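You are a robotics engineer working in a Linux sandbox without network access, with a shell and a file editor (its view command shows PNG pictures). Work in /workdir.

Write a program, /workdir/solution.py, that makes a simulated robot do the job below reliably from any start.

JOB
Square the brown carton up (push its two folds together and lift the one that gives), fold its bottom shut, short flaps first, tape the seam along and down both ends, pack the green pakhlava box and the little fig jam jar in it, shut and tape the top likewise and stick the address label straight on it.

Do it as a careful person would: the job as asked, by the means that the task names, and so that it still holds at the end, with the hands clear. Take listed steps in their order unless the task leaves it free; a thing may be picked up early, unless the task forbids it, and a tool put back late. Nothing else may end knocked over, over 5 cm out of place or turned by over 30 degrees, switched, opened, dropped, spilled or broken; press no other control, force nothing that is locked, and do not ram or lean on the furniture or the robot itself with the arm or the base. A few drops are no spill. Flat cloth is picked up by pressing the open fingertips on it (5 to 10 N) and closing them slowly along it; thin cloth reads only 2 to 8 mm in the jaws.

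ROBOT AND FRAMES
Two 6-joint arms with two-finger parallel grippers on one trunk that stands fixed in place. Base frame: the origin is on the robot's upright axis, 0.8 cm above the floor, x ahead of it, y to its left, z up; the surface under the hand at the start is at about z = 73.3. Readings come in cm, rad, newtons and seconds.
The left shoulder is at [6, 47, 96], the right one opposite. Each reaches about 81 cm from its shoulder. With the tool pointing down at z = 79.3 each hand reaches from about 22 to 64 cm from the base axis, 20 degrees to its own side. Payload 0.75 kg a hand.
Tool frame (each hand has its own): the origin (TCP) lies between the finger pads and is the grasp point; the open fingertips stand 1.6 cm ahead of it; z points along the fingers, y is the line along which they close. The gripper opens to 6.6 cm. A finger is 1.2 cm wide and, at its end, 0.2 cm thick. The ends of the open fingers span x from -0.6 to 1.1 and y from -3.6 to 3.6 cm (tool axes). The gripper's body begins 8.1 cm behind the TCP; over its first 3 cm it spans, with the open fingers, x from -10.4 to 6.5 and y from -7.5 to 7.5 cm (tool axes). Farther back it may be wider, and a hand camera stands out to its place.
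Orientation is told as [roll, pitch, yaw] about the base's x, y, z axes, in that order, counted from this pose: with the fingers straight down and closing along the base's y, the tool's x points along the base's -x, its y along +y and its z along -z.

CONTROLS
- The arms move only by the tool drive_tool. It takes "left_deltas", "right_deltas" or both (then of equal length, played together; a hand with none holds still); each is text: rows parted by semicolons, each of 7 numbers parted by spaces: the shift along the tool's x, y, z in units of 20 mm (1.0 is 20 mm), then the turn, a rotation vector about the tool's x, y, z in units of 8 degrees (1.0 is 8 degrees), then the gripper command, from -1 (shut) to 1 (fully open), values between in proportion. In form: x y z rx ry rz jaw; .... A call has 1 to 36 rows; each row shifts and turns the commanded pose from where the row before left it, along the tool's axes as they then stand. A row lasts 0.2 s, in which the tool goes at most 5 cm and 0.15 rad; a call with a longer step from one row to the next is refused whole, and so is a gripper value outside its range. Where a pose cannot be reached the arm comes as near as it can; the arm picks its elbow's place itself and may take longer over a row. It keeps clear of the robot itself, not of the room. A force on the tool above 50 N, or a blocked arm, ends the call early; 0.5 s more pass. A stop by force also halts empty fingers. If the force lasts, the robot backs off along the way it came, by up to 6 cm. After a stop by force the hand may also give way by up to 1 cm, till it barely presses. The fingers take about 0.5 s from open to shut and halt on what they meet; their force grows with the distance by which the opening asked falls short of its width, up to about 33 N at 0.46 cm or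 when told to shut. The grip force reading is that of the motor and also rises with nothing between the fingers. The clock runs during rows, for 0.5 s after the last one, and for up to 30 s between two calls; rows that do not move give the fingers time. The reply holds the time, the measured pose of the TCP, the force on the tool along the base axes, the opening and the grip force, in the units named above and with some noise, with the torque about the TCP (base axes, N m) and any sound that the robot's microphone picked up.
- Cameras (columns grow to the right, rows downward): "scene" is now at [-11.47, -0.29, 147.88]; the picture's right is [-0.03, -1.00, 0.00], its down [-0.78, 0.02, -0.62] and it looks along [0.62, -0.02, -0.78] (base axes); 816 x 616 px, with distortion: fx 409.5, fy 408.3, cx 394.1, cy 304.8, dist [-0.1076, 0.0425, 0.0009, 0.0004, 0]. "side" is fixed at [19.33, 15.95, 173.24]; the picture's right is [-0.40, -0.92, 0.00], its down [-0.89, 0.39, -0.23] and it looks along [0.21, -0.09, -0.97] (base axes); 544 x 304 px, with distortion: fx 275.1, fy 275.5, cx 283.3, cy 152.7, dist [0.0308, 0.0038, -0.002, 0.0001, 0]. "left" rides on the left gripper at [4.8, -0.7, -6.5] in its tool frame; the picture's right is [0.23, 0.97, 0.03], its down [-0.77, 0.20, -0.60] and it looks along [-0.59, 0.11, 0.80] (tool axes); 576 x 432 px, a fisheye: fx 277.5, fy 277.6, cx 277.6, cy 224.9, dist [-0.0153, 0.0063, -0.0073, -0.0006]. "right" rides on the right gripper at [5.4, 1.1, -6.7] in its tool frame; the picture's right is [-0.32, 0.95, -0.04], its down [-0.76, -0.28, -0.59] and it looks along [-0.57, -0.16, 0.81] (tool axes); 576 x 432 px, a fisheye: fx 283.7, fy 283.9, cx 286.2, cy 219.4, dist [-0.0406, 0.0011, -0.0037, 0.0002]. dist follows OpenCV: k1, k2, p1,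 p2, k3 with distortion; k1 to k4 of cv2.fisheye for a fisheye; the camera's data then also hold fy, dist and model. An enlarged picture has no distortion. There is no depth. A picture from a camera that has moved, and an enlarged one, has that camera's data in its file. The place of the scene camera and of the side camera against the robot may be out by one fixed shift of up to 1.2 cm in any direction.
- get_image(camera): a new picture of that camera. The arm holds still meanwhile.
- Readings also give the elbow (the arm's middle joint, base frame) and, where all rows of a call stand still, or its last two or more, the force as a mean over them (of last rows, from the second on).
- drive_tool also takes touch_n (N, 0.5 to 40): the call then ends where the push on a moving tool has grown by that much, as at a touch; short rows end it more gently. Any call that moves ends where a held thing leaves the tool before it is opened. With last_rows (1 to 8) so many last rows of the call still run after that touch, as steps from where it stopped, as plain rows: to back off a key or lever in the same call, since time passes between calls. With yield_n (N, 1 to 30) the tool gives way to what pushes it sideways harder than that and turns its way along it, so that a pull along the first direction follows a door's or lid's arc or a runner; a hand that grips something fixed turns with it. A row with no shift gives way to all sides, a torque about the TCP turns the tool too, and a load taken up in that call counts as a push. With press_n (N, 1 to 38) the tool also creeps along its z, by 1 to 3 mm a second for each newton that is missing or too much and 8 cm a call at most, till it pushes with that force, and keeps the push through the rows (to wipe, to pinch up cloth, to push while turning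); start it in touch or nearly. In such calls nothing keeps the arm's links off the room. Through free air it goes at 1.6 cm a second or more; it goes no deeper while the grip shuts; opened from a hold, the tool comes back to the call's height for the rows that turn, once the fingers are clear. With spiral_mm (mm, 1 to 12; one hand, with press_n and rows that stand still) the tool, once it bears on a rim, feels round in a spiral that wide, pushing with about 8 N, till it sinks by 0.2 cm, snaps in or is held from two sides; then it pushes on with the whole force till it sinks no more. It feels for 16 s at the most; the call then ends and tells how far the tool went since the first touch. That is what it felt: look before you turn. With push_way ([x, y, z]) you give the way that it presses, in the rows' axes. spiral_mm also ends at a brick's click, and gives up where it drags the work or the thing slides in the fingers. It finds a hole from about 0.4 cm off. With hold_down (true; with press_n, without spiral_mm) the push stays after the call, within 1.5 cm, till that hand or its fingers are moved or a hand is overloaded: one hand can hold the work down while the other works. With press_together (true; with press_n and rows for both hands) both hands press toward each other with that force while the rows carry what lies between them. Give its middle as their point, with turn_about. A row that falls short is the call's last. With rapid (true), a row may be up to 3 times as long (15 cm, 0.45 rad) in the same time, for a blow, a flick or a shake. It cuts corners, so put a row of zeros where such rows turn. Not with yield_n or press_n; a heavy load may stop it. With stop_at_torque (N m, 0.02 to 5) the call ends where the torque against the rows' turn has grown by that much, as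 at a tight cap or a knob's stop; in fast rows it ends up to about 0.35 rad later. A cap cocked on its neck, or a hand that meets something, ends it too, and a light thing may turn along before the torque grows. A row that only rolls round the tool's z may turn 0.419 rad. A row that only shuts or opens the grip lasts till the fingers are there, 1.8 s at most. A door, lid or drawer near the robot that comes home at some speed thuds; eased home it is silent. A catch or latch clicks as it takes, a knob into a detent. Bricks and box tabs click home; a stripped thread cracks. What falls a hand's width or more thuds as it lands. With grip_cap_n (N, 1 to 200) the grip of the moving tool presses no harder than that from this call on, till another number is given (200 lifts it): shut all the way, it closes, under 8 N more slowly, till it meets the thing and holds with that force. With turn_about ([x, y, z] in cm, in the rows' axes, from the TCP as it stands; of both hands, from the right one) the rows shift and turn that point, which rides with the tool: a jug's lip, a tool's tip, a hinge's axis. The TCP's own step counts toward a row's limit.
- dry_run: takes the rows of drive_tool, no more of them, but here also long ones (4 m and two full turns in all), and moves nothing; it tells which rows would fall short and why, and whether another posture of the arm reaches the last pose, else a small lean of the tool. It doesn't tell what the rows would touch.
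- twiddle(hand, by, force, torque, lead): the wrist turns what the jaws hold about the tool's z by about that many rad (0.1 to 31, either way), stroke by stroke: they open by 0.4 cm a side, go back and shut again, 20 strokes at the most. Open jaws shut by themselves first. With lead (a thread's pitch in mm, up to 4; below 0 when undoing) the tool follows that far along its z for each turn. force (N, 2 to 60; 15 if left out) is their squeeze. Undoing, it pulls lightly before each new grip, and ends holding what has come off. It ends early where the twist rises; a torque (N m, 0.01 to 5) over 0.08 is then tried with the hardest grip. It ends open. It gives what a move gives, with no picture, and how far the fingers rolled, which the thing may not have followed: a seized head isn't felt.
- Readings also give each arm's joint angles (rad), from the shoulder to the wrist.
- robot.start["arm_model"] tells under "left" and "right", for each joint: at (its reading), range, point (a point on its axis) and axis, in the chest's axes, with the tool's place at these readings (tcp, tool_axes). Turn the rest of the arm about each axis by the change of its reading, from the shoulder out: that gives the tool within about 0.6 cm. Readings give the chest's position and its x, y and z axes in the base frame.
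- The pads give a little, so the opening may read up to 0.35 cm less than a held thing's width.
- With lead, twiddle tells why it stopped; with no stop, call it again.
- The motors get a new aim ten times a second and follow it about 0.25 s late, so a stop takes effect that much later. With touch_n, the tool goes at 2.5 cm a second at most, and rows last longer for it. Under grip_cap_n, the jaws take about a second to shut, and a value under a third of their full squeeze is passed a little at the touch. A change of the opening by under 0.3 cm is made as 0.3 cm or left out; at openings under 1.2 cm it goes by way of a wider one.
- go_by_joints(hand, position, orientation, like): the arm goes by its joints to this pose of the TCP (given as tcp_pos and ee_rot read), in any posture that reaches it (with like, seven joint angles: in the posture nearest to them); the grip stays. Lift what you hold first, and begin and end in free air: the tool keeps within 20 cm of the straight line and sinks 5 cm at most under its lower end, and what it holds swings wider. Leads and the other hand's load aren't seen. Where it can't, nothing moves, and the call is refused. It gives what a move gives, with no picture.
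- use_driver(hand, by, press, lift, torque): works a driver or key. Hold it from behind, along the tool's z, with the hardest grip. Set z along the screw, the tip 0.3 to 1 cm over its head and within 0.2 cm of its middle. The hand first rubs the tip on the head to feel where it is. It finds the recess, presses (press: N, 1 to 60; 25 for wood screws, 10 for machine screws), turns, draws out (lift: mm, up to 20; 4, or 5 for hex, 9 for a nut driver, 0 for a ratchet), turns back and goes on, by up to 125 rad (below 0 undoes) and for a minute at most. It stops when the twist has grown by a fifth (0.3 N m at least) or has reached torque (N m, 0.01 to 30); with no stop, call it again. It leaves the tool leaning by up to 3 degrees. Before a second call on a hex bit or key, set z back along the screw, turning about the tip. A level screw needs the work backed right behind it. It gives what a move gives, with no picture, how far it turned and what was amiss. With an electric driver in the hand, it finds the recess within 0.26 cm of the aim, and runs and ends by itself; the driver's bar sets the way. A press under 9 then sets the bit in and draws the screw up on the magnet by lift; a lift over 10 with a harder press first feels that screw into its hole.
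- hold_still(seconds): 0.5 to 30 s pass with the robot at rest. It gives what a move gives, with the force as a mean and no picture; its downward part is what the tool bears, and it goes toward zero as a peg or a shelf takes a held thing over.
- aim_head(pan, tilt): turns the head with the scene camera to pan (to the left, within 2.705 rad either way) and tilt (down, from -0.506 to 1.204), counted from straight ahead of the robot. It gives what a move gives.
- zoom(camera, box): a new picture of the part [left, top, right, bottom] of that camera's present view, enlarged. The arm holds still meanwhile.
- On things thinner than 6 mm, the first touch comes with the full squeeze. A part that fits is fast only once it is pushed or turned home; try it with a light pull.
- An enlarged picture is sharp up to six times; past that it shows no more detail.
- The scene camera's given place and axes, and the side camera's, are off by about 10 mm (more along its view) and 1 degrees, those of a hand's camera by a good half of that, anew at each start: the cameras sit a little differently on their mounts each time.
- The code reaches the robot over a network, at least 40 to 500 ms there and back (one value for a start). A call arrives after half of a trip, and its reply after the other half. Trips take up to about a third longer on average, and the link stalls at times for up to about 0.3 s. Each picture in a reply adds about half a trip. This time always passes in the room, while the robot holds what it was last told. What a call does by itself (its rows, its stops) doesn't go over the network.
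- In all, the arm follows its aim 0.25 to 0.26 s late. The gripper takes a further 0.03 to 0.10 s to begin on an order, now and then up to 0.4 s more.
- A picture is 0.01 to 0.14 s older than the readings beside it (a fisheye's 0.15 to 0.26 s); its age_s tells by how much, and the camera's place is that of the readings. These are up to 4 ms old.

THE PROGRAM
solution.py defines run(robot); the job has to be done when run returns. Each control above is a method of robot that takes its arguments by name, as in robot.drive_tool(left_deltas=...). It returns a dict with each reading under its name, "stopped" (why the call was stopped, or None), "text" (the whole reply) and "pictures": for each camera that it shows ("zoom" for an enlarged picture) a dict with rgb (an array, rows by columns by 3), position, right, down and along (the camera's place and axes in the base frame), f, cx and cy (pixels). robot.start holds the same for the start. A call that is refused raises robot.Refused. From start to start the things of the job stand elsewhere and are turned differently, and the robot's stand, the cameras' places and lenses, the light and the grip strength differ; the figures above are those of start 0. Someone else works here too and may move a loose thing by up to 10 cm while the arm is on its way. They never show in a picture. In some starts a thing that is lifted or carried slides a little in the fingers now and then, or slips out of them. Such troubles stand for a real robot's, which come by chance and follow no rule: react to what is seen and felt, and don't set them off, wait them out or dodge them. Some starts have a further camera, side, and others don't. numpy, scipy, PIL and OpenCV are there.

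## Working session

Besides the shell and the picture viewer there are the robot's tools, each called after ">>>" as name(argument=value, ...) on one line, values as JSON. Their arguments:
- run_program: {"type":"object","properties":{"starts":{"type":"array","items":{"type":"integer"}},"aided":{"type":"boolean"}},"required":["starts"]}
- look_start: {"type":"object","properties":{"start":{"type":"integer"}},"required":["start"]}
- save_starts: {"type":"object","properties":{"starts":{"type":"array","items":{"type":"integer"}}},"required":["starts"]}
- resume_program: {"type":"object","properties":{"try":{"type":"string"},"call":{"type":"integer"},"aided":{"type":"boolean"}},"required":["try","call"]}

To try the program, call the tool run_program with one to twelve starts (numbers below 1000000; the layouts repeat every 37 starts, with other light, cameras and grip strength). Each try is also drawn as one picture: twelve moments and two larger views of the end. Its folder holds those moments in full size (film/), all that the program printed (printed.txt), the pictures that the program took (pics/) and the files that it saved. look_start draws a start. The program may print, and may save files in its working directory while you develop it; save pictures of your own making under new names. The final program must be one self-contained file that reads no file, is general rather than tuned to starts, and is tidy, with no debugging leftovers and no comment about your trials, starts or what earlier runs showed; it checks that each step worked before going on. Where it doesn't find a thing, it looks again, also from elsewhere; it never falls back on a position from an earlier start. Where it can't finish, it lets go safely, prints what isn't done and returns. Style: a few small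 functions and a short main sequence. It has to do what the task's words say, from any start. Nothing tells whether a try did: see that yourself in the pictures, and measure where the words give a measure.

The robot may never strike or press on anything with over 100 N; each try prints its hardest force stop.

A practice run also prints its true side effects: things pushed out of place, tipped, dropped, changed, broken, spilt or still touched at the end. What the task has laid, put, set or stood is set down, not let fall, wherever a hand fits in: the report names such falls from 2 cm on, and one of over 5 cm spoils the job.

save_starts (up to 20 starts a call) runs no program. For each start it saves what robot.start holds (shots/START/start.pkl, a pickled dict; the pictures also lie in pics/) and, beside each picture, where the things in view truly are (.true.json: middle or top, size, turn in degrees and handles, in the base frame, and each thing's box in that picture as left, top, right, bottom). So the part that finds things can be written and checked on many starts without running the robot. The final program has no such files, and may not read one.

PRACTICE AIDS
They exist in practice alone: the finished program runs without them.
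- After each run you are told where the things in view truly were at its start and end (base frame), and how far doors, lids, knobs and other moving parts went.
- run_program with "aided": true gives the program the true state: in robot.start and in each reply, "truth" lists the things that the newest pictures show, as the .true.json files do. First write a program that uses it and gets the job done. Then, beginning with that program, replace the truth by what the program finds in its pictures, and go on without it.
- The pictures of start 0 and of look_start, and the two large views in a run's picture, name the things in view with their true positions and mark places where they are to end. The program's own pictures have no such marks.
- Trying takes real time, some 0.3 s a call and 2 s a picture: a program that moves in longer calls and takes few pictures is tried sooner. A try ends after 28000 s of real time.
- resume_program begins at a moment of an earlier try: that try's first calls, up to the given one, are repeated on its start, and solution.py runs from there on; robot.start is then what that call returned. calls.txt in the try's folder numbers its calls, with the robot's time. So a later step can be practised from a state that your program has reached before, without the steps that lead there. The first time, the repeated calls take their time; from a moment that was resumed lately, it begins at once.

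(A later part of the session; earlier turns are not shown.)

>>> run_program(starts=[26,27,28,29,30,31,32,33,34,35], aided=false)

```text
start 26: the program ran to its end; ended at 528 s after 211 calls; force stops 0; side effects: none; picture: runs/126_start26/film.png
truly, at the start (base frame, cm): brown carton middle [39.3, -4.3, 74.3], turned -65.0 degrees; green pakhlava box middle [28.5, 38.9, 75.8], turned -15.0 degrees; brown carton inside top [35.3, -6.2, 82.0], turned -65.0 degrees; little fig jam jar middle [29.7, 25.6, 76.6], turned -73.0 degrees; address label middle [45.1, 37.0, 81.6], turned -89.0 degrees; label feeder middle [47.6, 37.1, 77.9], turned -89.0 degrees; brown carton left bottom flap middle [30.1, -4.8, 75.0], turned to 0.0 degrees (shut 90.0, open 0.0); brown carton left wall middle [37.8, -1.1, 75.0], turned to 2.0 degrees (shut 90.0, open 0.0); brown carton front bottom flap middle [31.3, -8.1, 74.3], turned to 0.0 degrees (shut 90.0, open 0.0); brown carton left top flap middle [45.5, 2.5, 75.0], turned to 0.0 degrees (shut 90.0, open 0.0); brown carton front top flap middle [47.3, -0.5, 74.3], turned to 0.0 degrees (shut 90.0, open 0.0); brown carton back bottom flap middle [37.7, -21.6, 75.2], turned to 0.3 degrees (shut 90.0, open 0.0); brown carton back wall middle [45.7, -17.8, 75.2], turned to 178.0 degrees (shut 90.0, open 0.0); brown carton back top flap middle [53.8, -14.0, 75.2], turned to 0.0 degrees (shut 90.0, open 0.0); carton leaflet middle [71.9, 3.3, 87.4], turned -99.0 degrees; red tape gun middle [48.6, -36.0, 77.0], turned -42.0 degrees
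truly, at the end (base frame, cm): brown carton middle [32.5, -14.6, 86.8], turned -50.0 degrees; green pakhlava box middle [28.5, 38.9, 75.8], turned -15.0 degrees; brown carton inside top [38.4, -9.7, 91.2], turned -50.0 degrees; little fig jam jar middle [29.7, 25.6, 76.6], turned -73.0 degrees; address label middle [45.1, 37.0, 81.6], turned -89.0 degrees; brown carton right bottom flap middle [43.1, -15.3, 91.6], turned to 87.2 degrees (shut 90.0, open 0.0); brown carton right wall middle [45.5, -18.3, 86.8], turned to 90.1 degrees (shut 90.0, open 0.0); brown carton front bottom flap middle [34.8, -12.7, 94.2], turned to 51.3 degrees (shut 90.0, open 0.0); label feeder middle [47.6, 37.1, 77.9], turned -89.0 degrees; brown carton back bottom flap middle [42.0, -6.6, 94.2], turned to 51.3 degrees (shut 90.0, open 0.0); brown carton right top flap middle [45.5, -18.2, 78.3], turned to 1.2 degrees (shut 90.0, open 0.0); brown carton left bottom flap middle [33.7, -4.0, 91.6], turned to 87.2 degrees (shut 90.0, open 0.0); brown carton front top flap middle [32.6, -14.5, 77.9], turned to 1.5 degrees (shut 90.0, open 0.0); brown carton left wall middle [31.3, -1.0, 86.8], turned to 90.1 degrees (shut 90.0, open 0.0); brown carton back wall middle [44.3, -4.7, 86.8], turned to 89.9 degrees (shut 90.0, open 0.0); brown carton left top flap middle [31.3, -1.0, 78.3], turned to -0.0 degrees (shut 90.0, open 0.0)
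truly, parts that move: brown carton left bottom flap turns from 90 (shut) to 0 (open) degrees: 0 at the start, 0 to 114.2 on the way, 87.2 at the end; brown carton left wall turns from 90 (shut) to 0 (open) degrees: 2 at the start, 2 to 135 on the way, 90.1 at the end; brown carton front bottom flap turns from 90 (shut) to 0 (open) degrees: 0 at the start, -0.8 to 90.3 on the way, 51.3 at the end; brown carton left top flap turns from 90 (shut) to 0 (open) degrees: 0 at the start, 0 to 0 on the way, -0 at the end; brown carton front top flap turns from 90 (shut) to 0 (open) degrees: 0 at the start, -0.1 to 2.5 on the way, 1.5 at the end; brown carton back bottom flap turns from 90 (shut) to 0 (open) degrees: 0.3 at the start, -1 to 89.4 on the way, 51.3 at the end; brown carton back wall turns from 90 (shut) to 0 (open) degrees: 178 at the start, 45 to 178 on the way, 89.9 at the end; brown carton back top flap turns from 90 (shut) to 0 (open) degrees: 0 at the start, -0.6 to 1.5 on the way, -0.3 at the end
Stopped: stopped in row 9 (right hand): the held thing left the tool; the commanded pose is now the measured one. Not done: tape the bottom; lay it on its side; stand it upright; slide it toward the goods; open it wide; pack the green pakhlava box; pack the little fig jam jar; slide it back; fold the top's short flaps; crease the top's far flap; crease the top's near flap; press the top shut; tape the top; take the label; lay it on the carton; press it down.

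start 27: the program ran to its end; ended at 978 s after 402 calls; force stops 0; side effects: none; picture: runs/126_start27/film.png
truly, at the start (base frame, cm): brown carton middle [47.2, -10.3, 74.5], turned -118.0 degrees; green pakhlava box middle [46.7, 26.7, 76.0], turned 23.0 degrees; brown carton inside top [43.2, -8.2, 82.1], turned -118.0 degrees; little fig jam jar middle [46.4, 14.7, 76.8], turned -71.0 degrees; address label middle [59.1, 20.8, 81.8], turned -72.0 degrees; brown carton front bottom flap middle [39.3, -6.1, 74.5], turned to 0.0 degrees (shut 90.0, open 0.0); brown carton left bottom flap middle [41.3, -3.2, 75.1], turned to 0.0 degrees (shut 90.0, open 0.0); brown carton back bottom flap middle [32.3, -19.3, 75.4], turned to 0.0 degrees (shut 90.0, open 0.0); brown carton left wall middle [48.8, -7.2, 75.1], turned to 2.0 degrees (shut 90.0, open 0.0); brown carton back wall middle [40.1, -23.5, 75.4], turned to 178.0 degrees (shut 90.0, open 0.0); brown carton front top flap middle [55.0, -14.5, 74.5], turned to 0.0 degrees (shut 90.0, open 0.0); brown carton left top flap middle [56.3, -11.2, 75.1], turned to 0.0 degrees (shut 90.0, open 0.0); brown carton back top flap middle [47.9, -27.7, 75.4], turned to 0.0 degrees (shut 90.0, open 0.0); label feeder middle [61.6, 21.6, 78.0], turned -72.0 degrees
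truly, at the end (base frame, cm): brown carton middle [48.9, -9.2, 79.5], turned -56.0 degrees; green pakhlava box middle [40.9, -10.7, 76.6], turned -57.0 degrees; brown carton inside top [42.5, -13.5, 75.1], turned -56.0 degrees; little fig jam jar middle [46.0, -18.9, 77.6], turned 20.0 degrees; address label middle [45.0, -13.2, 84.8], turned -147.0 degrees; brown carton right top flap middle [46.6, -19.6, 84.2], turned to 90.0 degrees (shut 90.0, open 0.0); brown carton back top flap middle [39.3, -15.6, 84.6], turned to 90.2 degrees (shut 90.0, open 0.0); brown carton right wall middle [48.7, -22.8, 79.5], turned to 89.9 degrees (shut 90.0, open 0.0); red tape gun middle [50.4, -49.0, 77.2], turned -33.0 degrees; brown carton back wall middle [36.1, -17.8, 79.5], turned to 90.1 degrees (shut 90.0, open 0.0); brown carton front top flap middle [45.7, -11.3, 84.6], turned to 90.3 degrees (shut 90.0, open 0.0); label feeder middle [61.6, 21.6, 78.0], turned -72.0 degrees; brown carton left top flap middle [38.4, -7.4, 84.2], turned to 90.0 degrees (shut 90.0, open 0.0); brown carton back bottom flap middle [39.3, -15.6, 74.5], turned to 90.0 degrees (shut 90.0, open 0.0); brown carton front bottom flap middle [45.7, -11.3, 74.5], turned to 90.0 degrees (shut 90.0, open 0.0); brown carton left wall middle [36.3, -4.2, 79.5], turned to 89.9 degrees (shut 90.0, open 0.0)
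truly, parts that move: brown carton front bottom flap turns from 90 (shut) to 0 (open) degrees: 0 at the start, -0.1 to 90.3 on the way, 90 at the end; brown carton left bottom flap turns from 90 (shut) to 0 (open) degrees: 0 at the start, 0 to 115.6 on the way, 89.7 at the end; brown carton back bottom flap turns from 90 (shut) to 0 (open) degrees: 0 at the start, -0.4 to 90.3 on the way, 90 at the end; brown carton left wall turns from 90 (shut) to 0 (open) degrees: 2 at the start, 2 to 135 on the way, 89.9 at the end; brown carton back wall turns from 90 (shut) to 0 (open) degrees: 178 at the start, 45 to 178 on the way, 90.1 at the end; brown carton front top flap turns from 90 (shut) to 0 (open) degrees: 0 at the start, -36.5 to 90.3 on the way, 90.3 at the end; brown carton left top flap turns from 90 (shut) to 0 (open) degrees: 0 at the start, 0 to 117.1 on the way, 90 at the end; brown carton back top flap turns from 90 (shut) to 0 (open) degrees: 0 at the start, -34.1 to 90.3 on the way, 90.2 at the end
The carton is packed, taped at both ends and labelled.

start 28: the program ran to its end; ended at 1090 s after 451 calls; force stops 0; side effects: none; picture: runs/126_start28/film.png
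truly, at the start (base frame, cm): brown carton middle [38.3, -9.5, 74.8], turned -89.0 degrees; green pakhlava box middle [34.3, 29.1, 76.4], turned -9.0 degrees; brown carton inside top [33.8, -9.6, 82.5], turned -89.0 degrees; little fig jam jar middle [32.8, 18.6, 77.1], turned -105.0 degrees; address label middle [48.9, 22.3, 82.1], turned -91.0 degrees; label feeder middle [51.5, 22.3, 78.4], turned -91.0 degrees; brown carton left bottom flap middle [29.7, -6.1, 75.5], turned to 0.0 degrees (shut 90.0, open 0.0); brown carton front bottom flap middle [29.4, -9.6, 74.8], turned to 0.0 degrees (shut 90.0, open 0.0); brown carton left wall middle [38.2, -6.0, 75.5], turned to 2.0 degrees (shut 90.0, open 0.0); brown carton back bottom flap middle [29.6, -24.6, 75.7], turned to 0.1 degrees (shut 90.0, open 0.0); brown carton back wall middle [38.5, -24.5, 75.7], turned to 178.0 degrees (shut 90.0, open 0.0); brown carton left top flap middle [46.7, -5.9, 75.5], turned to 0.0 degrees (shut 90.0, open 0.0); brown carton front top flap middle [47.2, -9.4, 74.8], turned to 0.0 degrees (shut 90.0, open 0.0); brown carton back top flap middle [47.4, -24.4, 75.7], turned to 0.0 degrees (shut 90.0, open 0.0)
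truly, at the end (base frame, cm): brown carton middle [49.8, -7.8, 79.9], turned -58.0 degrees; green pakhlava box middle [41.7, -8.7, 77.1], turned -57.0 degrees; brown carton inside top [43.3, -11.9, 75.4], turned -58.0 degrees; little fig jam jar middle [47.3, -17.5, 77.8], turned -120.0 degrees; address label middle [45.5, -10.5, 85.1], turned -149.0 degrees; brown carton right top flap middle [47.3, -18.1, 84.5], turned to 90.0 degrees (shut 90.0, open 0.0); red tape gun middle [43.9, -44.6, 77.5], turned -40.0 degrees; label feeder middle [51.5, 22.3, 78.4], turned -91.0 degrees; brown carton back top flap middle [40.1, -14.0, 84.9], turned to 90.2 degrees (shut 90.0, open 0.0); brown carton right wall middle [49.3, -21.3, 79.9], turned to 89.8 degrees (shut 90.0, open 0.0); brown carton back wall middle [36.8, -16.0, 79.9], turned to 90.2 degrees (shut 90.0, open 0.0); brown carton front top flap middle [46.6, -9.8, 84.9], turned to 90.3 degrees (shut 90.0, open 0.0); brown carton left top flap middle [39.4, -5.7, 84.5], turned to 90.0 degrees (shut 90.0, open 0.0); brown carton back bottom flap middle [40.1, -14.0, 74.8], turned to 90.0 degrees (shut 90.0, open 0.0); brown carton left wall middle [37.3, -2.4, 79.9], turned to 89.8 degrees (shut 90.0, open 0.0); brown carton front bottom flap middle [46.6, -9.8, 74.8], turned to 90.0 degrees (shut 90.0, open 0.0)
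truly, parts that move: brown carton left bottom flap turns from 90 (shut) to 0 (open) degrees: 0 at the start, 0 to 110.9 on the way, 89.7 at the end; brown carton front bottom flap turns from 90 (shut) to 0 (open) degrees: 0 at the start, -11.8 to 90.3 on the way, 90 at the end; brown carton left wall turns from 90 (shut) to 0 (open) degrees: 2 at the start, 2 to 135 on the way, 89.8 at the end; brown carton back bottom flap turns from 90 (shut) to 0 (open) degrees: 0.1 at the start, -12 to 90.3 on the way, 90 at the end; brown carton back wall turns from 90 (shut) to 0 (open) degrees: 178 at the start, 45 to 178 on the way, 90.2 at the end; brown carton left top flap turns from 90 (shut) to 0 (open) degrees: 0 at the start, 0 to 115.6 on the way, 90 at the end; brown carton front top flap turns from 90 (shut) to 0 (open) degrees: 0 at the start, -45.4 to 90.3 on the way, 90.3 at the end; brown carton back top flap turns from 90 (shut) to 0 (open) degrees: 0 at the start, -32.3 to 90.3 on the way, 90.2 at the end
The carton is packed, taped at both ends and labelled.

start 29: the program ran to its end; ended at 1416 s after 558 calls; force stops 0; side effects: none; picture: runs/126_start29/film.png
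truly, at the start (base frame, cm): brown carton middle [38.5, -11.2, 74.2], turned -113.0 degrees; green pakhlava box middle [37.8, 23.6, 75.7], turned 5.0 degrees; brown carton inside top [34.4, -9.5, 81.9], turned -113.0 degrees; little fig jam jar middle [39.6, 13.3, 76.7], turned -142.0 degrees; address label middle [51.0, 17.9, 81.6], turned -101.0 degrees; brown carton front bottom flap middle [30.3, -7.8, 74.2], turned to 0.0 degrees (shut 90.0, open 0.0); brown carton left wall middle [39.9, -8.0, 74.9], turned to 2.0 degrees (shut 90.0, open 0.0); brown carton left bottom flap middle [32.0, -4.7, 74.9], turned to 0.0 degrees (shut 90.0, open 0.0); brown carton back wall middle [32.7, -25.0, 75.1], turned to 178.0 degrees (shut 90.0, open 0.0); brown carton back bottom flap middle [24.5, -21.6, 75.1], turned to 0.0 degrees (shut 90.0, open 0.0); label feeder middle [53.6, 17.4, 77.8], turned -101.0 degrees; brown carton left top flap middle [47.7, -11.3, 74.9], turned to 0.0 degrees (shut 90.0, open 0.0); brown carton front top flap middle [46.7, -14.7, 74.2], turned to 0.0 degrees (shut 90.0, open 0.0); brown carton back top flap middle [40.9, -28.5, 75.1], turned to 0.0 degrees (shut 90.0, open 0.0); red tape gun middle [39.5, -49.8, 76.9], turned 19.0 degrees
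truly, at the end (base frame, cm): brown carton middle [46.2, -8.8, 79.3], turned -55.0 degrees; green pakhlava box middle [38.4, -10.6, 76.3], turned -55.0 degrees; brown carton inside top [39.9, -13.2, 74.8], turned -55.0 degrees; little fig jam jar middle [44.2, -18.9, 77.4], turned -77.0 degrees; address label middle [42.4, -12.1, 84.5], turned -145.0 degrees; brown carton right top flap middle [44.1, -19.2, 84.0], turned to 90.0 degrees (shut 90.0, open 0.0); red tape gun middle [39.8, -49.4, 76.9], turned 19.0 degrees; brown carton right wall middle [46.3, -22.4, 79.3], turned to 90.0 degrees (shut 90.0, open 0.0); brown carton back top flap middle [36.7, -15.4, 84.3], turned to 90.2 degrees (shut 90.0, open 0.0); label feeder middle [53.5, 17.6, 77.8], turned -101.0 degrees; brown carton front top flap middle [43.1, -11.0, 84.3], turned to 90.3 degrees (shut 90.0, open 0.0); brown carton back wall middle [33.6, -17.6, 79.3], turned to 90.0 degrees (shut 90.0, open 0.0); brown carton left top flap middle [35.7, -7.1, 84.0], turned to 90.0 degrees (shut 90.0, open 0.0); brown carton back bottom flap middle [36.7, -15.4, 74.2], turned to 90.0 degrees (shut 90.0, open 0.0); brown carton front bottom flap middle [43.1, -11.0, 74.2], turned to 90.0 degrees (shut 90.0, open 0.0); brown carton left wall middle [33.5, -4.0, 79.3], turned to 90.0 degrees (shut 90.0, open 0.0)
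truly, parts that move: brown carton front bottom flap turns from 90 (shut) to 0 (open) degrees: 0 at the start, -0.7 to 90.3 on the way, 90 at the end; brown carton left wall turns from 90 (shut) to 0 (open) degrees: 2 at the start, 2 to 135 on the way, 90 at the end; brown carton left bottom flap turns from 90 (shut) to 0 (open) degrees: 0 at the start, -1.3 to 112.2 on the way, 89.7 at the end; brown carton back wall turns from 90 (shut) to 0 (open) degrees: 178 at the start, 45 to 178 on the way, 90 at the end; brown carton back bottom flap turns from 90 (shut) to 0 (open) degrees: 0 at the start, -1.6 to 90.3 on the way, 90 at the end; brown carton left top flap turns from 90 (shut) to 0 (open) degrees: 0 at the start, 0 to 115.4 on the way, 90 at the end; brown carton front top flap turns from 90 (shut) to 0 (open) degrees: 0 at the start, -37.2 to 90.3 on the way, 90.3 at the end; brown carton back top flap turns from 90 (shut) to 0 (open) degrees: 0 at the start, -35.1 to 90.3 on the way, 90.2 at the end
The carton is packed, taped at both ends and labelled.

start 30: the program ran to its end; ended at 1038 s after 393 calls; force stops 0; side effects: none; picture: runs/126_start30/film.png
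truly, at the start (base frame, cm): brown carton middle [47.5, -11.4, 75.1], turned -109.0 degrees; green pakhlava box middle [46.6, 26.3, 76.5], turned 0.0 degrees; brown carton inside top [43.3, -9.9, 82.8], turned -109.0 degrees; little fig jam jar middle [44.1, 17.3, 77.6], turned -77.0 degrees; address label middle [61.3, 21.3, 82.4], turned -92.0 degrees; brown carton front bottom flap middle [39.1, -8.5, 75.1], turned to 0.0 degrees (shut 90.0, open 0.0); brown carton left bottom flap middle [40.6, -5.3, 75.7], turned to 0.0 degrees (shut 90.0, open 0.0); brown carton back bottom flap middle [34.1, -22.6, 76.0], turned to 0.0 degrees (shut 90.0, open 0.0); brown carton left wall middle [48.6, -8.1, 75.7], turned to 2.0 degrees (shut 90.0, open 0.0); brown carton back wall middle [42.5, -25.5, 76.0], turned to 178.0 degrees (shut 90.0, open 0.0); brown carton left top flap middle [56.6, -10.9, 75.7], turned to 0.0 degrees (shut 90.0, open 0.0); brown carton front top flap middle [55.8, -14.4, 75.1], turned to 0.0 degrees (shut 90.0, open 0.0); brown carton back top flap middle [50.9, -28.5, 76.0], turned to 0.0 degrees (shut 90.0, open 0.0); label feeder middle [63.9, 21.1, 78.7], turned -92.0 degrees
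truly, at the end (base frame, cm): brown carton middle [49.2, -7.5, 80.2], turned -55.0 degrees; green pakhlava box middle [40.8, -8.7, 77.2], turned -56.0 degrees; brown carton inside top [42.8, -11.9, 75.7], turned -55.0 degrees; little fig jam jar middle [46.9, -17.6, 78.3], turned -87.0 degrees; address label middle [45.0, -11.1, 85.4], turned -144.0 degrees; brown carton right top flap middle [47.0, -18.0, 84.8], turned to 90.0 degrees (shut 90.0, open 0.0); brown carton back top flap middle [39.7, -14.1, 85.2], turned to 90.2 degrees (shut 90.0, open 0.0); brown carton right wall middle [49.2, -21.1, 80.2], turned to 89.9 degrees (shut 90.0, open 0.0); red tape gun middle [54.0, -48.2, 77.8], turned 61.0 degrees; brown carton back wall middle [36.5, -16.3, 80.2], turned to 90.1 degrees (shut 90.0, open 0.0); brown carton front top flap middle [46.0, -9.7, 85.2], turned to 90.3 degrees (shut 90.0, open 0.0); label feeder middle [63.9, 21.1, 78.7], turned -92.0 degrees; brown carton left top flap middle [38.6, -5.9, 84.8], turned to 90.0 degrees (shut 90.0, open 0.0); brown carton back bottom flap middle [39.7, -14.1, 75.1], turned to 90.0 degrees (shut 90.0, open 0.0); brown carton front bottom flap middle [46.0, -9.7, 75.1], turned to 90.0 degrees (shut 90.0, open 0.0); brown carton left wall middle [36.5, -2.7, 80.2], turned to 89.9 degrees (shut 90.0, open 0.0)
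truly, parts that move: brown carton front bottom flap turns from 90 (shut) to 0 (open) degrees: 0 at the start, -1.7 to 90.3 on the way, 90 at the end; brown carton left bottom flap turns from 90 (shut) to 0 (open) degrees: 0 at the start, 0 to 114.3 on the way, 89.7 at the end; brown carton back bottom flap turns from 90 (shut) to 0 (open) degrees: 0 at the start, -0.6 to 90.3 on the way, 90 at the end; brown carton left wall turns from 90 (shut) to 0 (open) degrees: 2 at the start, 2 to 135 on the way, 89.9 at the end; brown carton back wall turns from 90 (shut) to 0 (open) degrees: 178 at the start, 45 to 178 on the way, 90.1 at the end; brown carton left top flap turns from 90 (shut) to 0 (open) degrees: 0 at the start, 0 to 113.1 on the way, 90 at the end; brown carton front top flap turns from 90 (shut) to 0 (open) degrees: 0 at the start, -35.7 to 90.3 on the way, 90.3 at the end; brown carton back top flap turns from 90 (shut) to 0 (open) degrees: 0 at the start, -33.7 to 90.3 on the way, 90.2 at the end
The carton is packed, taped at both ends and labelled.

start 31: the program ran to its end; ended at 426 s after 189 calls; force stops 0; side effects: none; picture: runs/126_start31/film.png
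truly, at the start (base frame, cm): brown carton middle [37.2, -11.8, 73.9], turned 9.0 degrees; green pakhlava box middle [32.8, 39.3, 75.3], turned 26.0 degrees; brown carton inside top [38.0, -16.2, 81.6], turned 9.0 degrees; little fig jam jar middle [37.7, 26.6, 76.3], turned -84.0 degrees; address label middle [53.4, 36.0, 81.2], turned -94.0 degrees; brown carton left top flap middle [32.4, -4.0, 74.5], turned to 0.0 degrees (shut 90.0, open 0.0); label feeder middle [56.0, 35.8, 77.5], turned -94.0 degrees; brown carton left wall middle [33.8, -12.4, 74.5], turned to 2.0 degrees (shut 90.0, open 0.0); brown carton front top flap middle [35.8, -3.0, 73.9], turned to 0.0 degrees (shut 90.0, open 0.0); brown carton left bottom flap middle [35.2, -20.8, 74.5], turned to 0.0 degrees (shut 90.0, open 0.0); brown carton front bottom flap middle [38.7, -20.6, 73.9], turned to 0.0 degrees (shut 90.0, open 0.0); brown carton back top flap middle [50.6, -0.6, 74.8], turned to 0.0 degrees (shut 90.0, open 0.0); brown carton back wall middle [52.0, -9.4, 74.8], turned to 178.0 degrees (shut 90.0, open 0.0); brown carton back bottom flap middle [53.5, -18.1, 74.8], turned to 0.0 degrees (shut 90.0, open 0.0)
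truly, at the end (base frame, cm): brown carton middle [37.2, -11.8, 73.9], turned 9.0 degrees; green pakhlava box middle [32.8, 39.3, 75.3], turned 26.0 degrees; brown carton inside top [38.0, -16.2, 81.6], turned 9.0 degrees; little fig jam jar middle [37.7, 26.6, 76.3], turned -84.0 degrees; address label middle [53.4, 36.0, 81.2], turned -94.0 degrees; red tape gun middle [47.7, -37.2, 76.6], turned -42.0 degrees; label feeder middle [56.0, 35.8, 77.5], turned -94.0 degrees; brown carton left bottom flap middle [35.2, -20.8, 74.5], turned to 0.0 degrees (shut 90.0, open 0.0); brown carton front bottom flap middle [38.7, -20.6, 73.9], turned to 0.0 degrees (shut 90.0, open 0.0); brown carton back bottom flap middle [53.5, -18.1, 74.8], turned to 0.0 degrees (shut 90.0, open 0.0); brown carton left wall middle [33.8, -12.4, 74.5], turned to 2.0 degrees (shut 90.0, open 0.0); brown carton back wall middle [52.0, -9.4, 74.8], turned to 178.0 degrees (shut 90.0, open 0.0)
truly, parts that move: brown carton left top flap turns from 90 (shut) to 0 (open) degrees: 0 at the start, 0 to 0 on the way, 0 at the end; brown carton left wall turns from 90 (shut) to 0 (open) degrees: 2 at the start, 2 to 2 on the way, 2 at the end; brown carton front top flap turns from 90 (shut) to 0 (open) degrees: 0 at the start, 0 to 0 on the way, 0 at the end; brown carton left bottom flap turns from 90 (shut) to 0 (open) degrees: 0 at the start, 0 to 0 on the way, 0 at the end; brown carton front bottom flap turns from 90 (shut) to 0 (open) degrees: 0 at the start, 0 to 0 on the way, 0 at the end; brown carton back top flap turns from 90 (shut) to 0 (open) degrees: 0 at the start, 0 to 0 on the way, 0 at the end; brown carton back wall turns from 90 (shut) to 0 (open) degrees: 178 at the start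, 178 to 178 on the way, 178 at the end; brown carton back bottom flap turns from 90 (shut) to 0 (open) degrees: 0 at the start, 0 to 0 on the way, 0 at the end
Stopped: the brown carton is not to be seen. Not done: find the things; make room for the left hand; make room for the right hand; square the carton up; stand it bottom up; fold the bottom's short flaps; crease the bottom's far flap; crease the bottom's near flap; press the bottom shut; tape the bottom; lay it on its side; stand it upright; slide it toward the goods; open it wide; pack the green pakhlava box; pack the little fig jam jar; slide it back; fold the top's short flaps; crease the top's far flap; crease the top's near flap; press the top shut; tape the top; take the label; lay it on the carton; press it down.

start 32: the program ran to its end; ended at 1034 s after 419 calls; force stops 0; side effects: none; picture: runs/126_start32/film.png
truly, at the start (base frame, cm): brown carton middle [49.3, -15.6, 74.7], turned -90.0 degrees; green pakhlava box middle [40.2, 28.5, 76.1], turned 11.0 degrees; brown carton inside top [44.8, -15.6, 82.4], turned -90.0 degrees; little fig jam jar middle [47.4, 15.6, 76.8], turned -114.0 degrees; address label middle [59.4, 21.1, 82.0], turned -107.0 degrees; brown carton left bottom flap middle [40.8, -12.1, 75.4], turned to 0.0 degrees (shut 90.0, open 0.0); brown carton front bottom flap middle [40.4, -15.6, 74.7], turned to 0.0 degrees (shut 90.0, open 0.0); brown carton left wall middle [49.3, -12.1, 75.4], turned to 2.0 degrees (shut 90.0, open 0.0); brown carton back bottom flap middle [40.3, -30.6, 75.5], turned to 0.0 degrees (shut 90.0, open 0.0); label feeder middle [61.9, 20.3, 78.2], turned -107.0 degrees; brown carton back wall middle [49.2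, -30.6, 75.5], turned to 178.0 degrees (shut 90.0, open 0.0); brown carton left top flap middle [57.8, -12.2, 75.4], turned to 0.0 degrees (shut 90.0, open 0.0)
truly, at the end (base frame, cm): brown carton middle [49.2, -7.6, 79.7], turned -55.0 degrees; green pakhlava box middle [41.1, -9.3, 76.8], turned -55.0 degrees; brown carton inside top [42.9, -12.0, 75.2], turned -55.0 degrees; little fig jam jar middle [46.8, -17.6, 77.5], turned -30.0 degrees; address label middle [44.9, -11.1, 85.0], turned -144.0 degrees; brown carton right top flap middle [47.2, -18.0, 84.4], turned to 90.0 degrees (shut 90.0, open 0.0); brown carton back top flap middle [39.8, -14.3, 84.7], turned to 90.2 degrees (shut 90.0, open 0.0); brown carton right wall middle [49.4, -21.2, 79.7], turned to 89.8 degrees (shut 90.0, open 0.0); brown carton back wall middle [36.7, -16.5, 79.7], turned to 90.2 degrees (shut 90.0, open 0.0); red tape gun middle [57.5, -47.7, 77.4], turned -32.0 degrees; brown carton front top flap middle [46.1, -9.8, 84.7], turned to 90.3 degrees (shut 90.0, open 0.0); label feeder middle [61.9, 20.3, 78.2], turned -107.0 degrees; brown carton left top flap middle [38.6, -6.0, 84.4], turned to 90.0 degrees (shut 90.0, open 0.0); brown carton back bottom flap middle [39.8, -14.3, 74.6], turned to 90.0 degrees (shut 90.0, open 0.0); brown carton left wall middle [36.4, -2.9, 79.7], turned to 89.8 degrees (shut 90.0, open 0.0); brown carton front bottom flap middle [46.1, -9.8, 74.6], turned to 90.0 degrees (shut 90.0, open 0.0)
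truly, parts that move: brown carton left bottom flap turns from 90 (shut) to 0 (open) degrees: 0 at the start, 0 to 117.8 on the way, 89.7 at the end; brown carton front bottom flap turns from 90 (shut) to 0 (open) degrees: 0 at the start, -0.6 to 90.3 on the way, 90 at the end; brown carton left wall turns from 90 (shut) to 0 (open) degrees: 2 at the start, 2 to 135 on the way, 89.8 at the end; brown carton back bottom flap turns from 90 (shut) to 0 (open) degrees: 0 at the start, -0.3 to 90.3 on the way, 90 at the end; brown carton back wall turns from 90 (shut) to 0 (open) degrees: 178 at the start, 45 to 178 on the way, 90.2 at the end; brown carton left top flap turns from 90 (shut) to 0 (open) degrees: 0 at the start, 0 to 113.2 on the way, 90 at the end; brown carton back top flap turns from 90 (shut) to 0 (open) degrees: 0 at the start, -34.8 to 90.3 on the way, 90.2 at the end; brown carton front top flap turns from 90 (shut) to 0 (open) degrees: 0 at the start, -36.3 to 90.3 on the way, 90.3 at the end
The carton is packed, taped at both ends and labelled.

start 33: the program ran to its end; ended at 998 s after 372 calls; force stops 0; side effects: none; picture: runs/126_start33/film.png
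truly, at the start (base frame, cm): brown carton middle [42.9, -4.2, 74.6], turned -80.0 degrees; green pakhlava box middle [40.0, 28.1, 76.1], turned 33.0 degrees; brown carton inside top [38.5, -5.0, 82.3], turned -80.0 degrees; little fig jam jar middle [37.7, 17.0, 77.1], turned -106.0 degrees; address label middle [56.5, 21.3, 82.0], turned -88.0 degrees; brown carton front bottom flap middle [34.2, -5.8, 74.6], turned to 0.0 degrees (shut 90.0, open 0.0); brown carton left bottom flap middle [33.9, -2.2, 75.3], turned to 0.0 degrees (shut 90.0, open 0.0); brown carton back bottom flap middle [36.9, -20.5, 75.6], turned to 0.0 degrees (shut 90.0, open 0.0); brown carton left wall middle [42.3, -0.7, 75.3], turned to 2.0 degrees (shut 90.0, open 0.0); brown carton back wall middle [45.6, -18.9, 75.6], turned to 178.0 degrees (shut 90.0, open 0.0); brown carton left top flap middle [50.6, 0.8, 75.3], turned to 0.0 degrees (shut 90.0, open 0.0); brown carton front top flap middle [51.6, -2.6, 74.6], turned to 0.0 degrees (shut 90.0, open 0.0); brown carton back top flap middle [54.3, -17.3, 75.6], turned to 0.0 degrees (shut 90.0, open 0.0); label feeder middle [59.1, 21.3, 78.2], turned -88.0 degrees
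truly, at the end (base frame, cm): brown carton middle [48.8, -9.5, 79.7], turned -57.0 degrees; green pakhlava box middle [40.5, -10.7, 76.8], turned -56.0 degrees; brown carton inside top [42.4, -13.7, 75.2], turned -57.0 degrees; little fig jam jar middle [46.3, -19.6, 77.8], turned -118.0 degrees; address label middle [56.5, 21.3, 82.0], turned -88.0 degrees; brown carton right top flap middle [46.5, -19.9, 84.6], turned to 87.3 degrees (shut 90.0, open 0.0); brown carton back top flap middle [38.5, -16.3, 87.1], turned to 52.0 degrees (shut 90.0, open 0.0); brown carton right wall middle [48.6, -23.0, 79.7], turned to 89.7 degrees (shut 90.0, open 0.0); brown carton front top flap middle [46.3, -11.1, 87.1], turned to 52.5 degrees (shut 90.0, open 0.0); brown carton back wall middle [36.0, -18.0, 79.7], turned to 90.3 degrees (shut 90.0, open 0.0); label feeder middle [59.1, 21.3, 78.2], turned -88.0 degrees; brown carton left top flap middle [38.4, -7.6, 84.6], turned to 87.3 degrees (shut 90.0, open 0.0); brown carton back bottom flap middle [39.2, -15.9, 74.6], turned to 90.0 degrees (shut 90.0, open 0.0); brown carton front bottom flap middle [45.6, -11.6, 74.6], turned to 90.0 degrees (shut 90.0, open 0.0); brown carton left wall middle [36.2, -4.4, 79.7], turned to 89.7 degrees (shut 90.0, open 0.0); red tape gun middle [72.1, -22.9, 77.2], turned -128.0 degrees
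truly, parts that move: brown carton front bottom flap turns from 90 (shut) to 0 (open) degrees: 0 at the start, -6.5 to 90.3 on the way, 90 at the end; brown carton left bottom flap turns from 90 (shut) to 0 (open) degrees: 0 at the start, 0 to 113.5 on the way, 89.7 at the end; brown carton back bottom flap turns from 90 (shut) to 0 (open) degrees: 0 at the start, -1.6 to 90.3 on the way, 90 at the end; brown carton left wall turns from 90 (shut) to 0 (open) degrees: 2 at the start, 2 to 135 on the way, 89.7 at the end; brown carton back wall turns from 90 (shut) to 0 (open) degrees: 178 at the start, 45 to 178 on the way, 90.3 at the end; brown carton left top flap turns from 90 (shut) to 0 (open) degrees: 0 at the start, 0 to 117.1 on the way, 87.3 at the end; brown carton front top flap turns from 90 (shut) to 0 (open) degrees: 0 at the start, -36.8 to 90.3 on the way, 52.5 at the end; brown carton back top flap turns from 90 (shut) to 0 (open) degrees: 0 at the start, -33.6 to 90 on the way, 52 at the end
Stopped: stopped in row 4 (right hand): the held thing left the tool; the commanded pose is now the measured one. Not done: tape the top; take the label; lay it on the carton; press it down.

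start 34: the program ran to its end; ended at 1005 s after 406 calls; force stops 0; side effects: none; picture: runs/126_start34/film.png
truly, at the start (base frame, cm): brown carton middle [35.5, -7.9, 74.4], turned -97.0 degrees; green pakhlava box middle [35.0, 26.2, 75.8], turned 33.0 degrees; brown carton inside top [31.0, -7.4, 82.1], turned -97.0 degrees; little fig jam jar middle [33.4, 16.2, 76.9], turned -70.0 degrees; address label middle [51.9, 18.0, 81.8], turned -90.0 degrees; label feeder middle [54.5, 18.0, 78.0], turned -90.0 degrees; brown carton left bottom flap middle [27.4, -3.5, 75.1], turned to 0.0 degrees (shut 90.0, open 0.0); brown carton front bottom flap middle [26.6, -6.9, 74.4], turned to 0.0 degrees (shut 90.0, open 0.0); brown carton left wall middle [35.9, -4.4, 75.1], turned to 2.0 degrees (shut 90.0, open 0.0); brown carton left top flap middle [44.3, -5.4, 75.1], turned to 0.0 degrees (shut 90.0, open 0.0); brown carton back bottom flap middle [24.9, -21.8, 75.3], turned to 0.0 degrees (shut 90.0, open 0.0); brown carton front top flap middle [44.3, -8.9, 74.4], turned to 0.0 degrees (shut 90.0, open 0.0); brown carton back wall middle [33.8, -22.8, 75.3], turned to 178.0 degrees (shut 90.0, open 0.0); brown carton back top flap middle [42.6, -23.8, 75.3], turned to 0.0 degrees (shut 90.0, open 0.0)
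truly, at the end (base frame, cm): brown carton middle [45.1, -6.8, 79.5], turned -50.0 degrees; green pakhlava box middle [37.4, -9.2, 76.5], turned -50.0 degrees; brown carton inside top [39.2, -11.7, 75.0], turned -50.0 degrees; little fig jam jar middle [43.8, -17.1, 77.6], turned -74.0 degrees; address label middle [41.5, -10.6, 84.8], turned -139.0 degrees; brown carton right top flap middle [43.9, -17.3, 84.2], turned to 90.0 degrees (shut 90.0, open 0.0); red tape gun middle [41.0, -51.2, 77.1], turned 81.0 degrees; brown carton back top flap middle [36.2, -14.1, 84.5], turned to 90.2 degrees (shut 90.0, open 0.0); brown carton right wall middle [46.3, -20.3, 79.5], turned to 90.4 degrees (shut 90.0, open 0.0); label feeder middle [54.5, 18.0, 78.0], turned -90.0 degrees; brown carton back wall middle [33.2, -16.6, 79.5], turned to 89.6 degrees (shut 90.0, open 0.0); brown carton front top flap middle [42.2, -9.3, 84.5], turned to 90.3 degrees (shut 90.0, open 0.0); brown carton left top flap middle [34.4, -6.0, 84.2], turned to 90.0 degrees (shut 90.0, open 0.0); brown carton back bottom flap middle [36.2, -14.1, 74.4], turned to 90.0 degrees (shut 90.0, open 0.0); brown carton front bottom flap middle [42.2, -9.3, 74.4], turned to 90.0 degrees (shut 90.0, open 0.0); brown carton left wall middle [32.0, -3.1, 79.5], turned to 90.4 degrees (shut 90.0, open 0.0)
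truly, parts that move: brown carton left bottom flap turns from 90 (shut) to 0 (open) degrees: 0 at the start, 0 to 115.6 on the way, 89.7 at the end; brown carton front bottom flap turns from 90 (shut) to 0 (open) degrees: 0 at the start, -2.6 to 90.3 on the way, 90 at the end; brown carton left wall turns from 90 (shut) to 0 (open) degrees: 2 at the start, 2 to 135 on the way, 90.4 at the end; brown carton left top flap turns from 90 (shut) to 0 (open) degrees: 0 at the start, 0 to 116.3 on the way, 90 at the end; brown carton back bottom flap turns from 90 (shut) to 0 (open) degrees: 0 at the start, -1.1 to 90.3 on the way, 90 at the end; brown carton front top flap turns from 90 (shut) to 0 (open) degrees: 0 at the start, -38.8 to 90.3 on the way, 90.3 at the end; brown carton back wall turns from 90 (shut) to 0 (open) degrees: 178 at the start, 45 to 178 on the way, 89.6 at the end; brown carton back top flap turns from 90 (shut) to 0 (open) degrees: 0 at the start, -34.6 to 90.3 on the way, 90.2 at the end
The carton is packed, taped at both ends and labelled.

start 35: the program ran to its end; ended at 1023 s after 399 calls; force stops 0; side effects: none; picture: runs/126_start35/film.png
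truly, at the start (base frame, cm): brown carton middle [41.9, -2.3, 74.3], turned -102.0 degrees; green pakhlava box middle [29.8, 34.2, 75.9], turned 9.0 degrees; brown carton inside top [37.5, -1.4, 82.0], turned -102.0 degrees; little fig jam jar middle [35.8, 16.8, 76.4], turned -94.0 degrees; address label middle [49.8, 28.4, 81.6], turned -111.0 degrees; label feeder middle [52.2, 27.4, 77.9], turned -111.0 degrees; brown carton back bottom flap middle [30.1, -15.2, 75.2], turned to 0.0 degrees (shut 90.0, open 0.0); brown carton back wall middle [38.8, -17.0, 75.2], turned to 178.0 degrees (shut 90.0, open 0.0); brown carton front bottom flap middle [33.2, -0.5, 74.3], turned to 0.0 degrees (shut 90.0, open 0.0); brown carton left bottom flap middle [34.3, 2.8, 74.9], turned to 0.0 degrees (shut 90.0, open 0.0); brown carton left wall middle [42.6, 1.1, 74.9], turned to 2.0 degrees (shut 90.0, open 0.0); brown carton back top flap middle [47.5, -18.8, 75.2], turned to 0.0 degrees (shut 90.0, open 0.0); brown carton front top flap middle [50.5, -4.2, 74.3], turned to 0.0 degrees (shut 90.0, open 0.0); brown carton left top flap middle [50.9, -0.6, 74.9], turned to 0.0 degrees (shut 90.0, open 0.0); red tape gun middle [52.7, -42.3, 77.0], turned 60.0 degrees; carton leaflet middle [75.4, 0.9, 87.4], turned -86.0 degrees
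truly, at the end (base frame, cm): brown carton middle [45.7, -5.0, 79.4], turned -51.0 degrees; green pakhlava box middle [37.9, -7.1, 76.6], turned -52.0 degrees; brown carton inside top [39.7, -9.8, 74.9], turned -51.0 degrees; little fig jam jar middle [44.3, -14.9, 77.1], turned -101.0 degrees; address label middle [42.1, -8.5, 84.6], turned -141.0 degrees; label feeder middle [52.2, 27.4, 77.9], turned -111.0 degrees; brown carton right top flap middle [44.3, -15.5, 84.0], turned to 90.0 degrees (shut 90.0, open 0.0); red tape gun middle [52.7, -42.3, 77.0], turned 59.0 degrees; brown carton right wall middle [46.7, -18.5, 79.4], turned to 89.9 degrees (shut 90.0, open 0.0); brown carton back top flap middle [36.7, -12.2, 84.4], turned to 90.2 degrees (shut 90.0, open 0.0); brown carton back wall middle [33.7, -14.6, 79.4], turned to 90.1 degrees (shut 90.0, open 0.0); brown carton front top flap middle [42.7, -7.4, 84.4], turned to 90.3 degrees (shut 90.0, open 0.0); brown carton left top flap middle [35.1, -4.0, 84.0], turned to 90.0 degrees (shut 90.0, open 0.0); brown carton back bottom flap middle [36.7, -12.2, 74.3], turned to 90.0 degrees (shut 90.0, open 0.0); brown carton left wall middle [32.7, -1.1, 79.4], turned to 89.9 degrees (shut 90.0, open 0.0)
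truly, parts that move: brown carton back bottom flap turns from 90 (shut) to 0 (open) degrees: 0 at the start, -0.3 to 90.3 on the way, 90 at the end; brown carton back wall turns from 90 (shut) to 0 (open) degrees: 178 at the start, 45 to 178 on the way, 90.1 at the end; brown carton front bottom flap turns from 90 (shut) to 0 (open) degrees: 0 at the start, 0 to 90.3 on the way, 90 at the end; brown carton left bottom flap turns from 90 (shut) to 0 (open) degrees: 0 at the start, 0 to 116.5 on the way, 89.7 at the end; brown carton left wall turns from 90 (shut) to 0 (open) degrees: 2 at the start, 2 to 135 on the way, 89.9 at the end; brown carton back top flap turns from 90 (shut) to 0 (open) degrees: 0 at the start, -33.7 to 90.3 on the way, 90.2 at the end; brown carton front top flap turns from 90 (shut) to 0 (open) degrees: 0 at the start, -44.7 to 90.3 on the way, 90.3 at the end; brown carton left top flap turns from 90 (shut) to 0 (open) degrees: 0 at the start, 0 to 118.5 on the way, 90 at the end
The carton is packed, taped at both ends and labelled.
```

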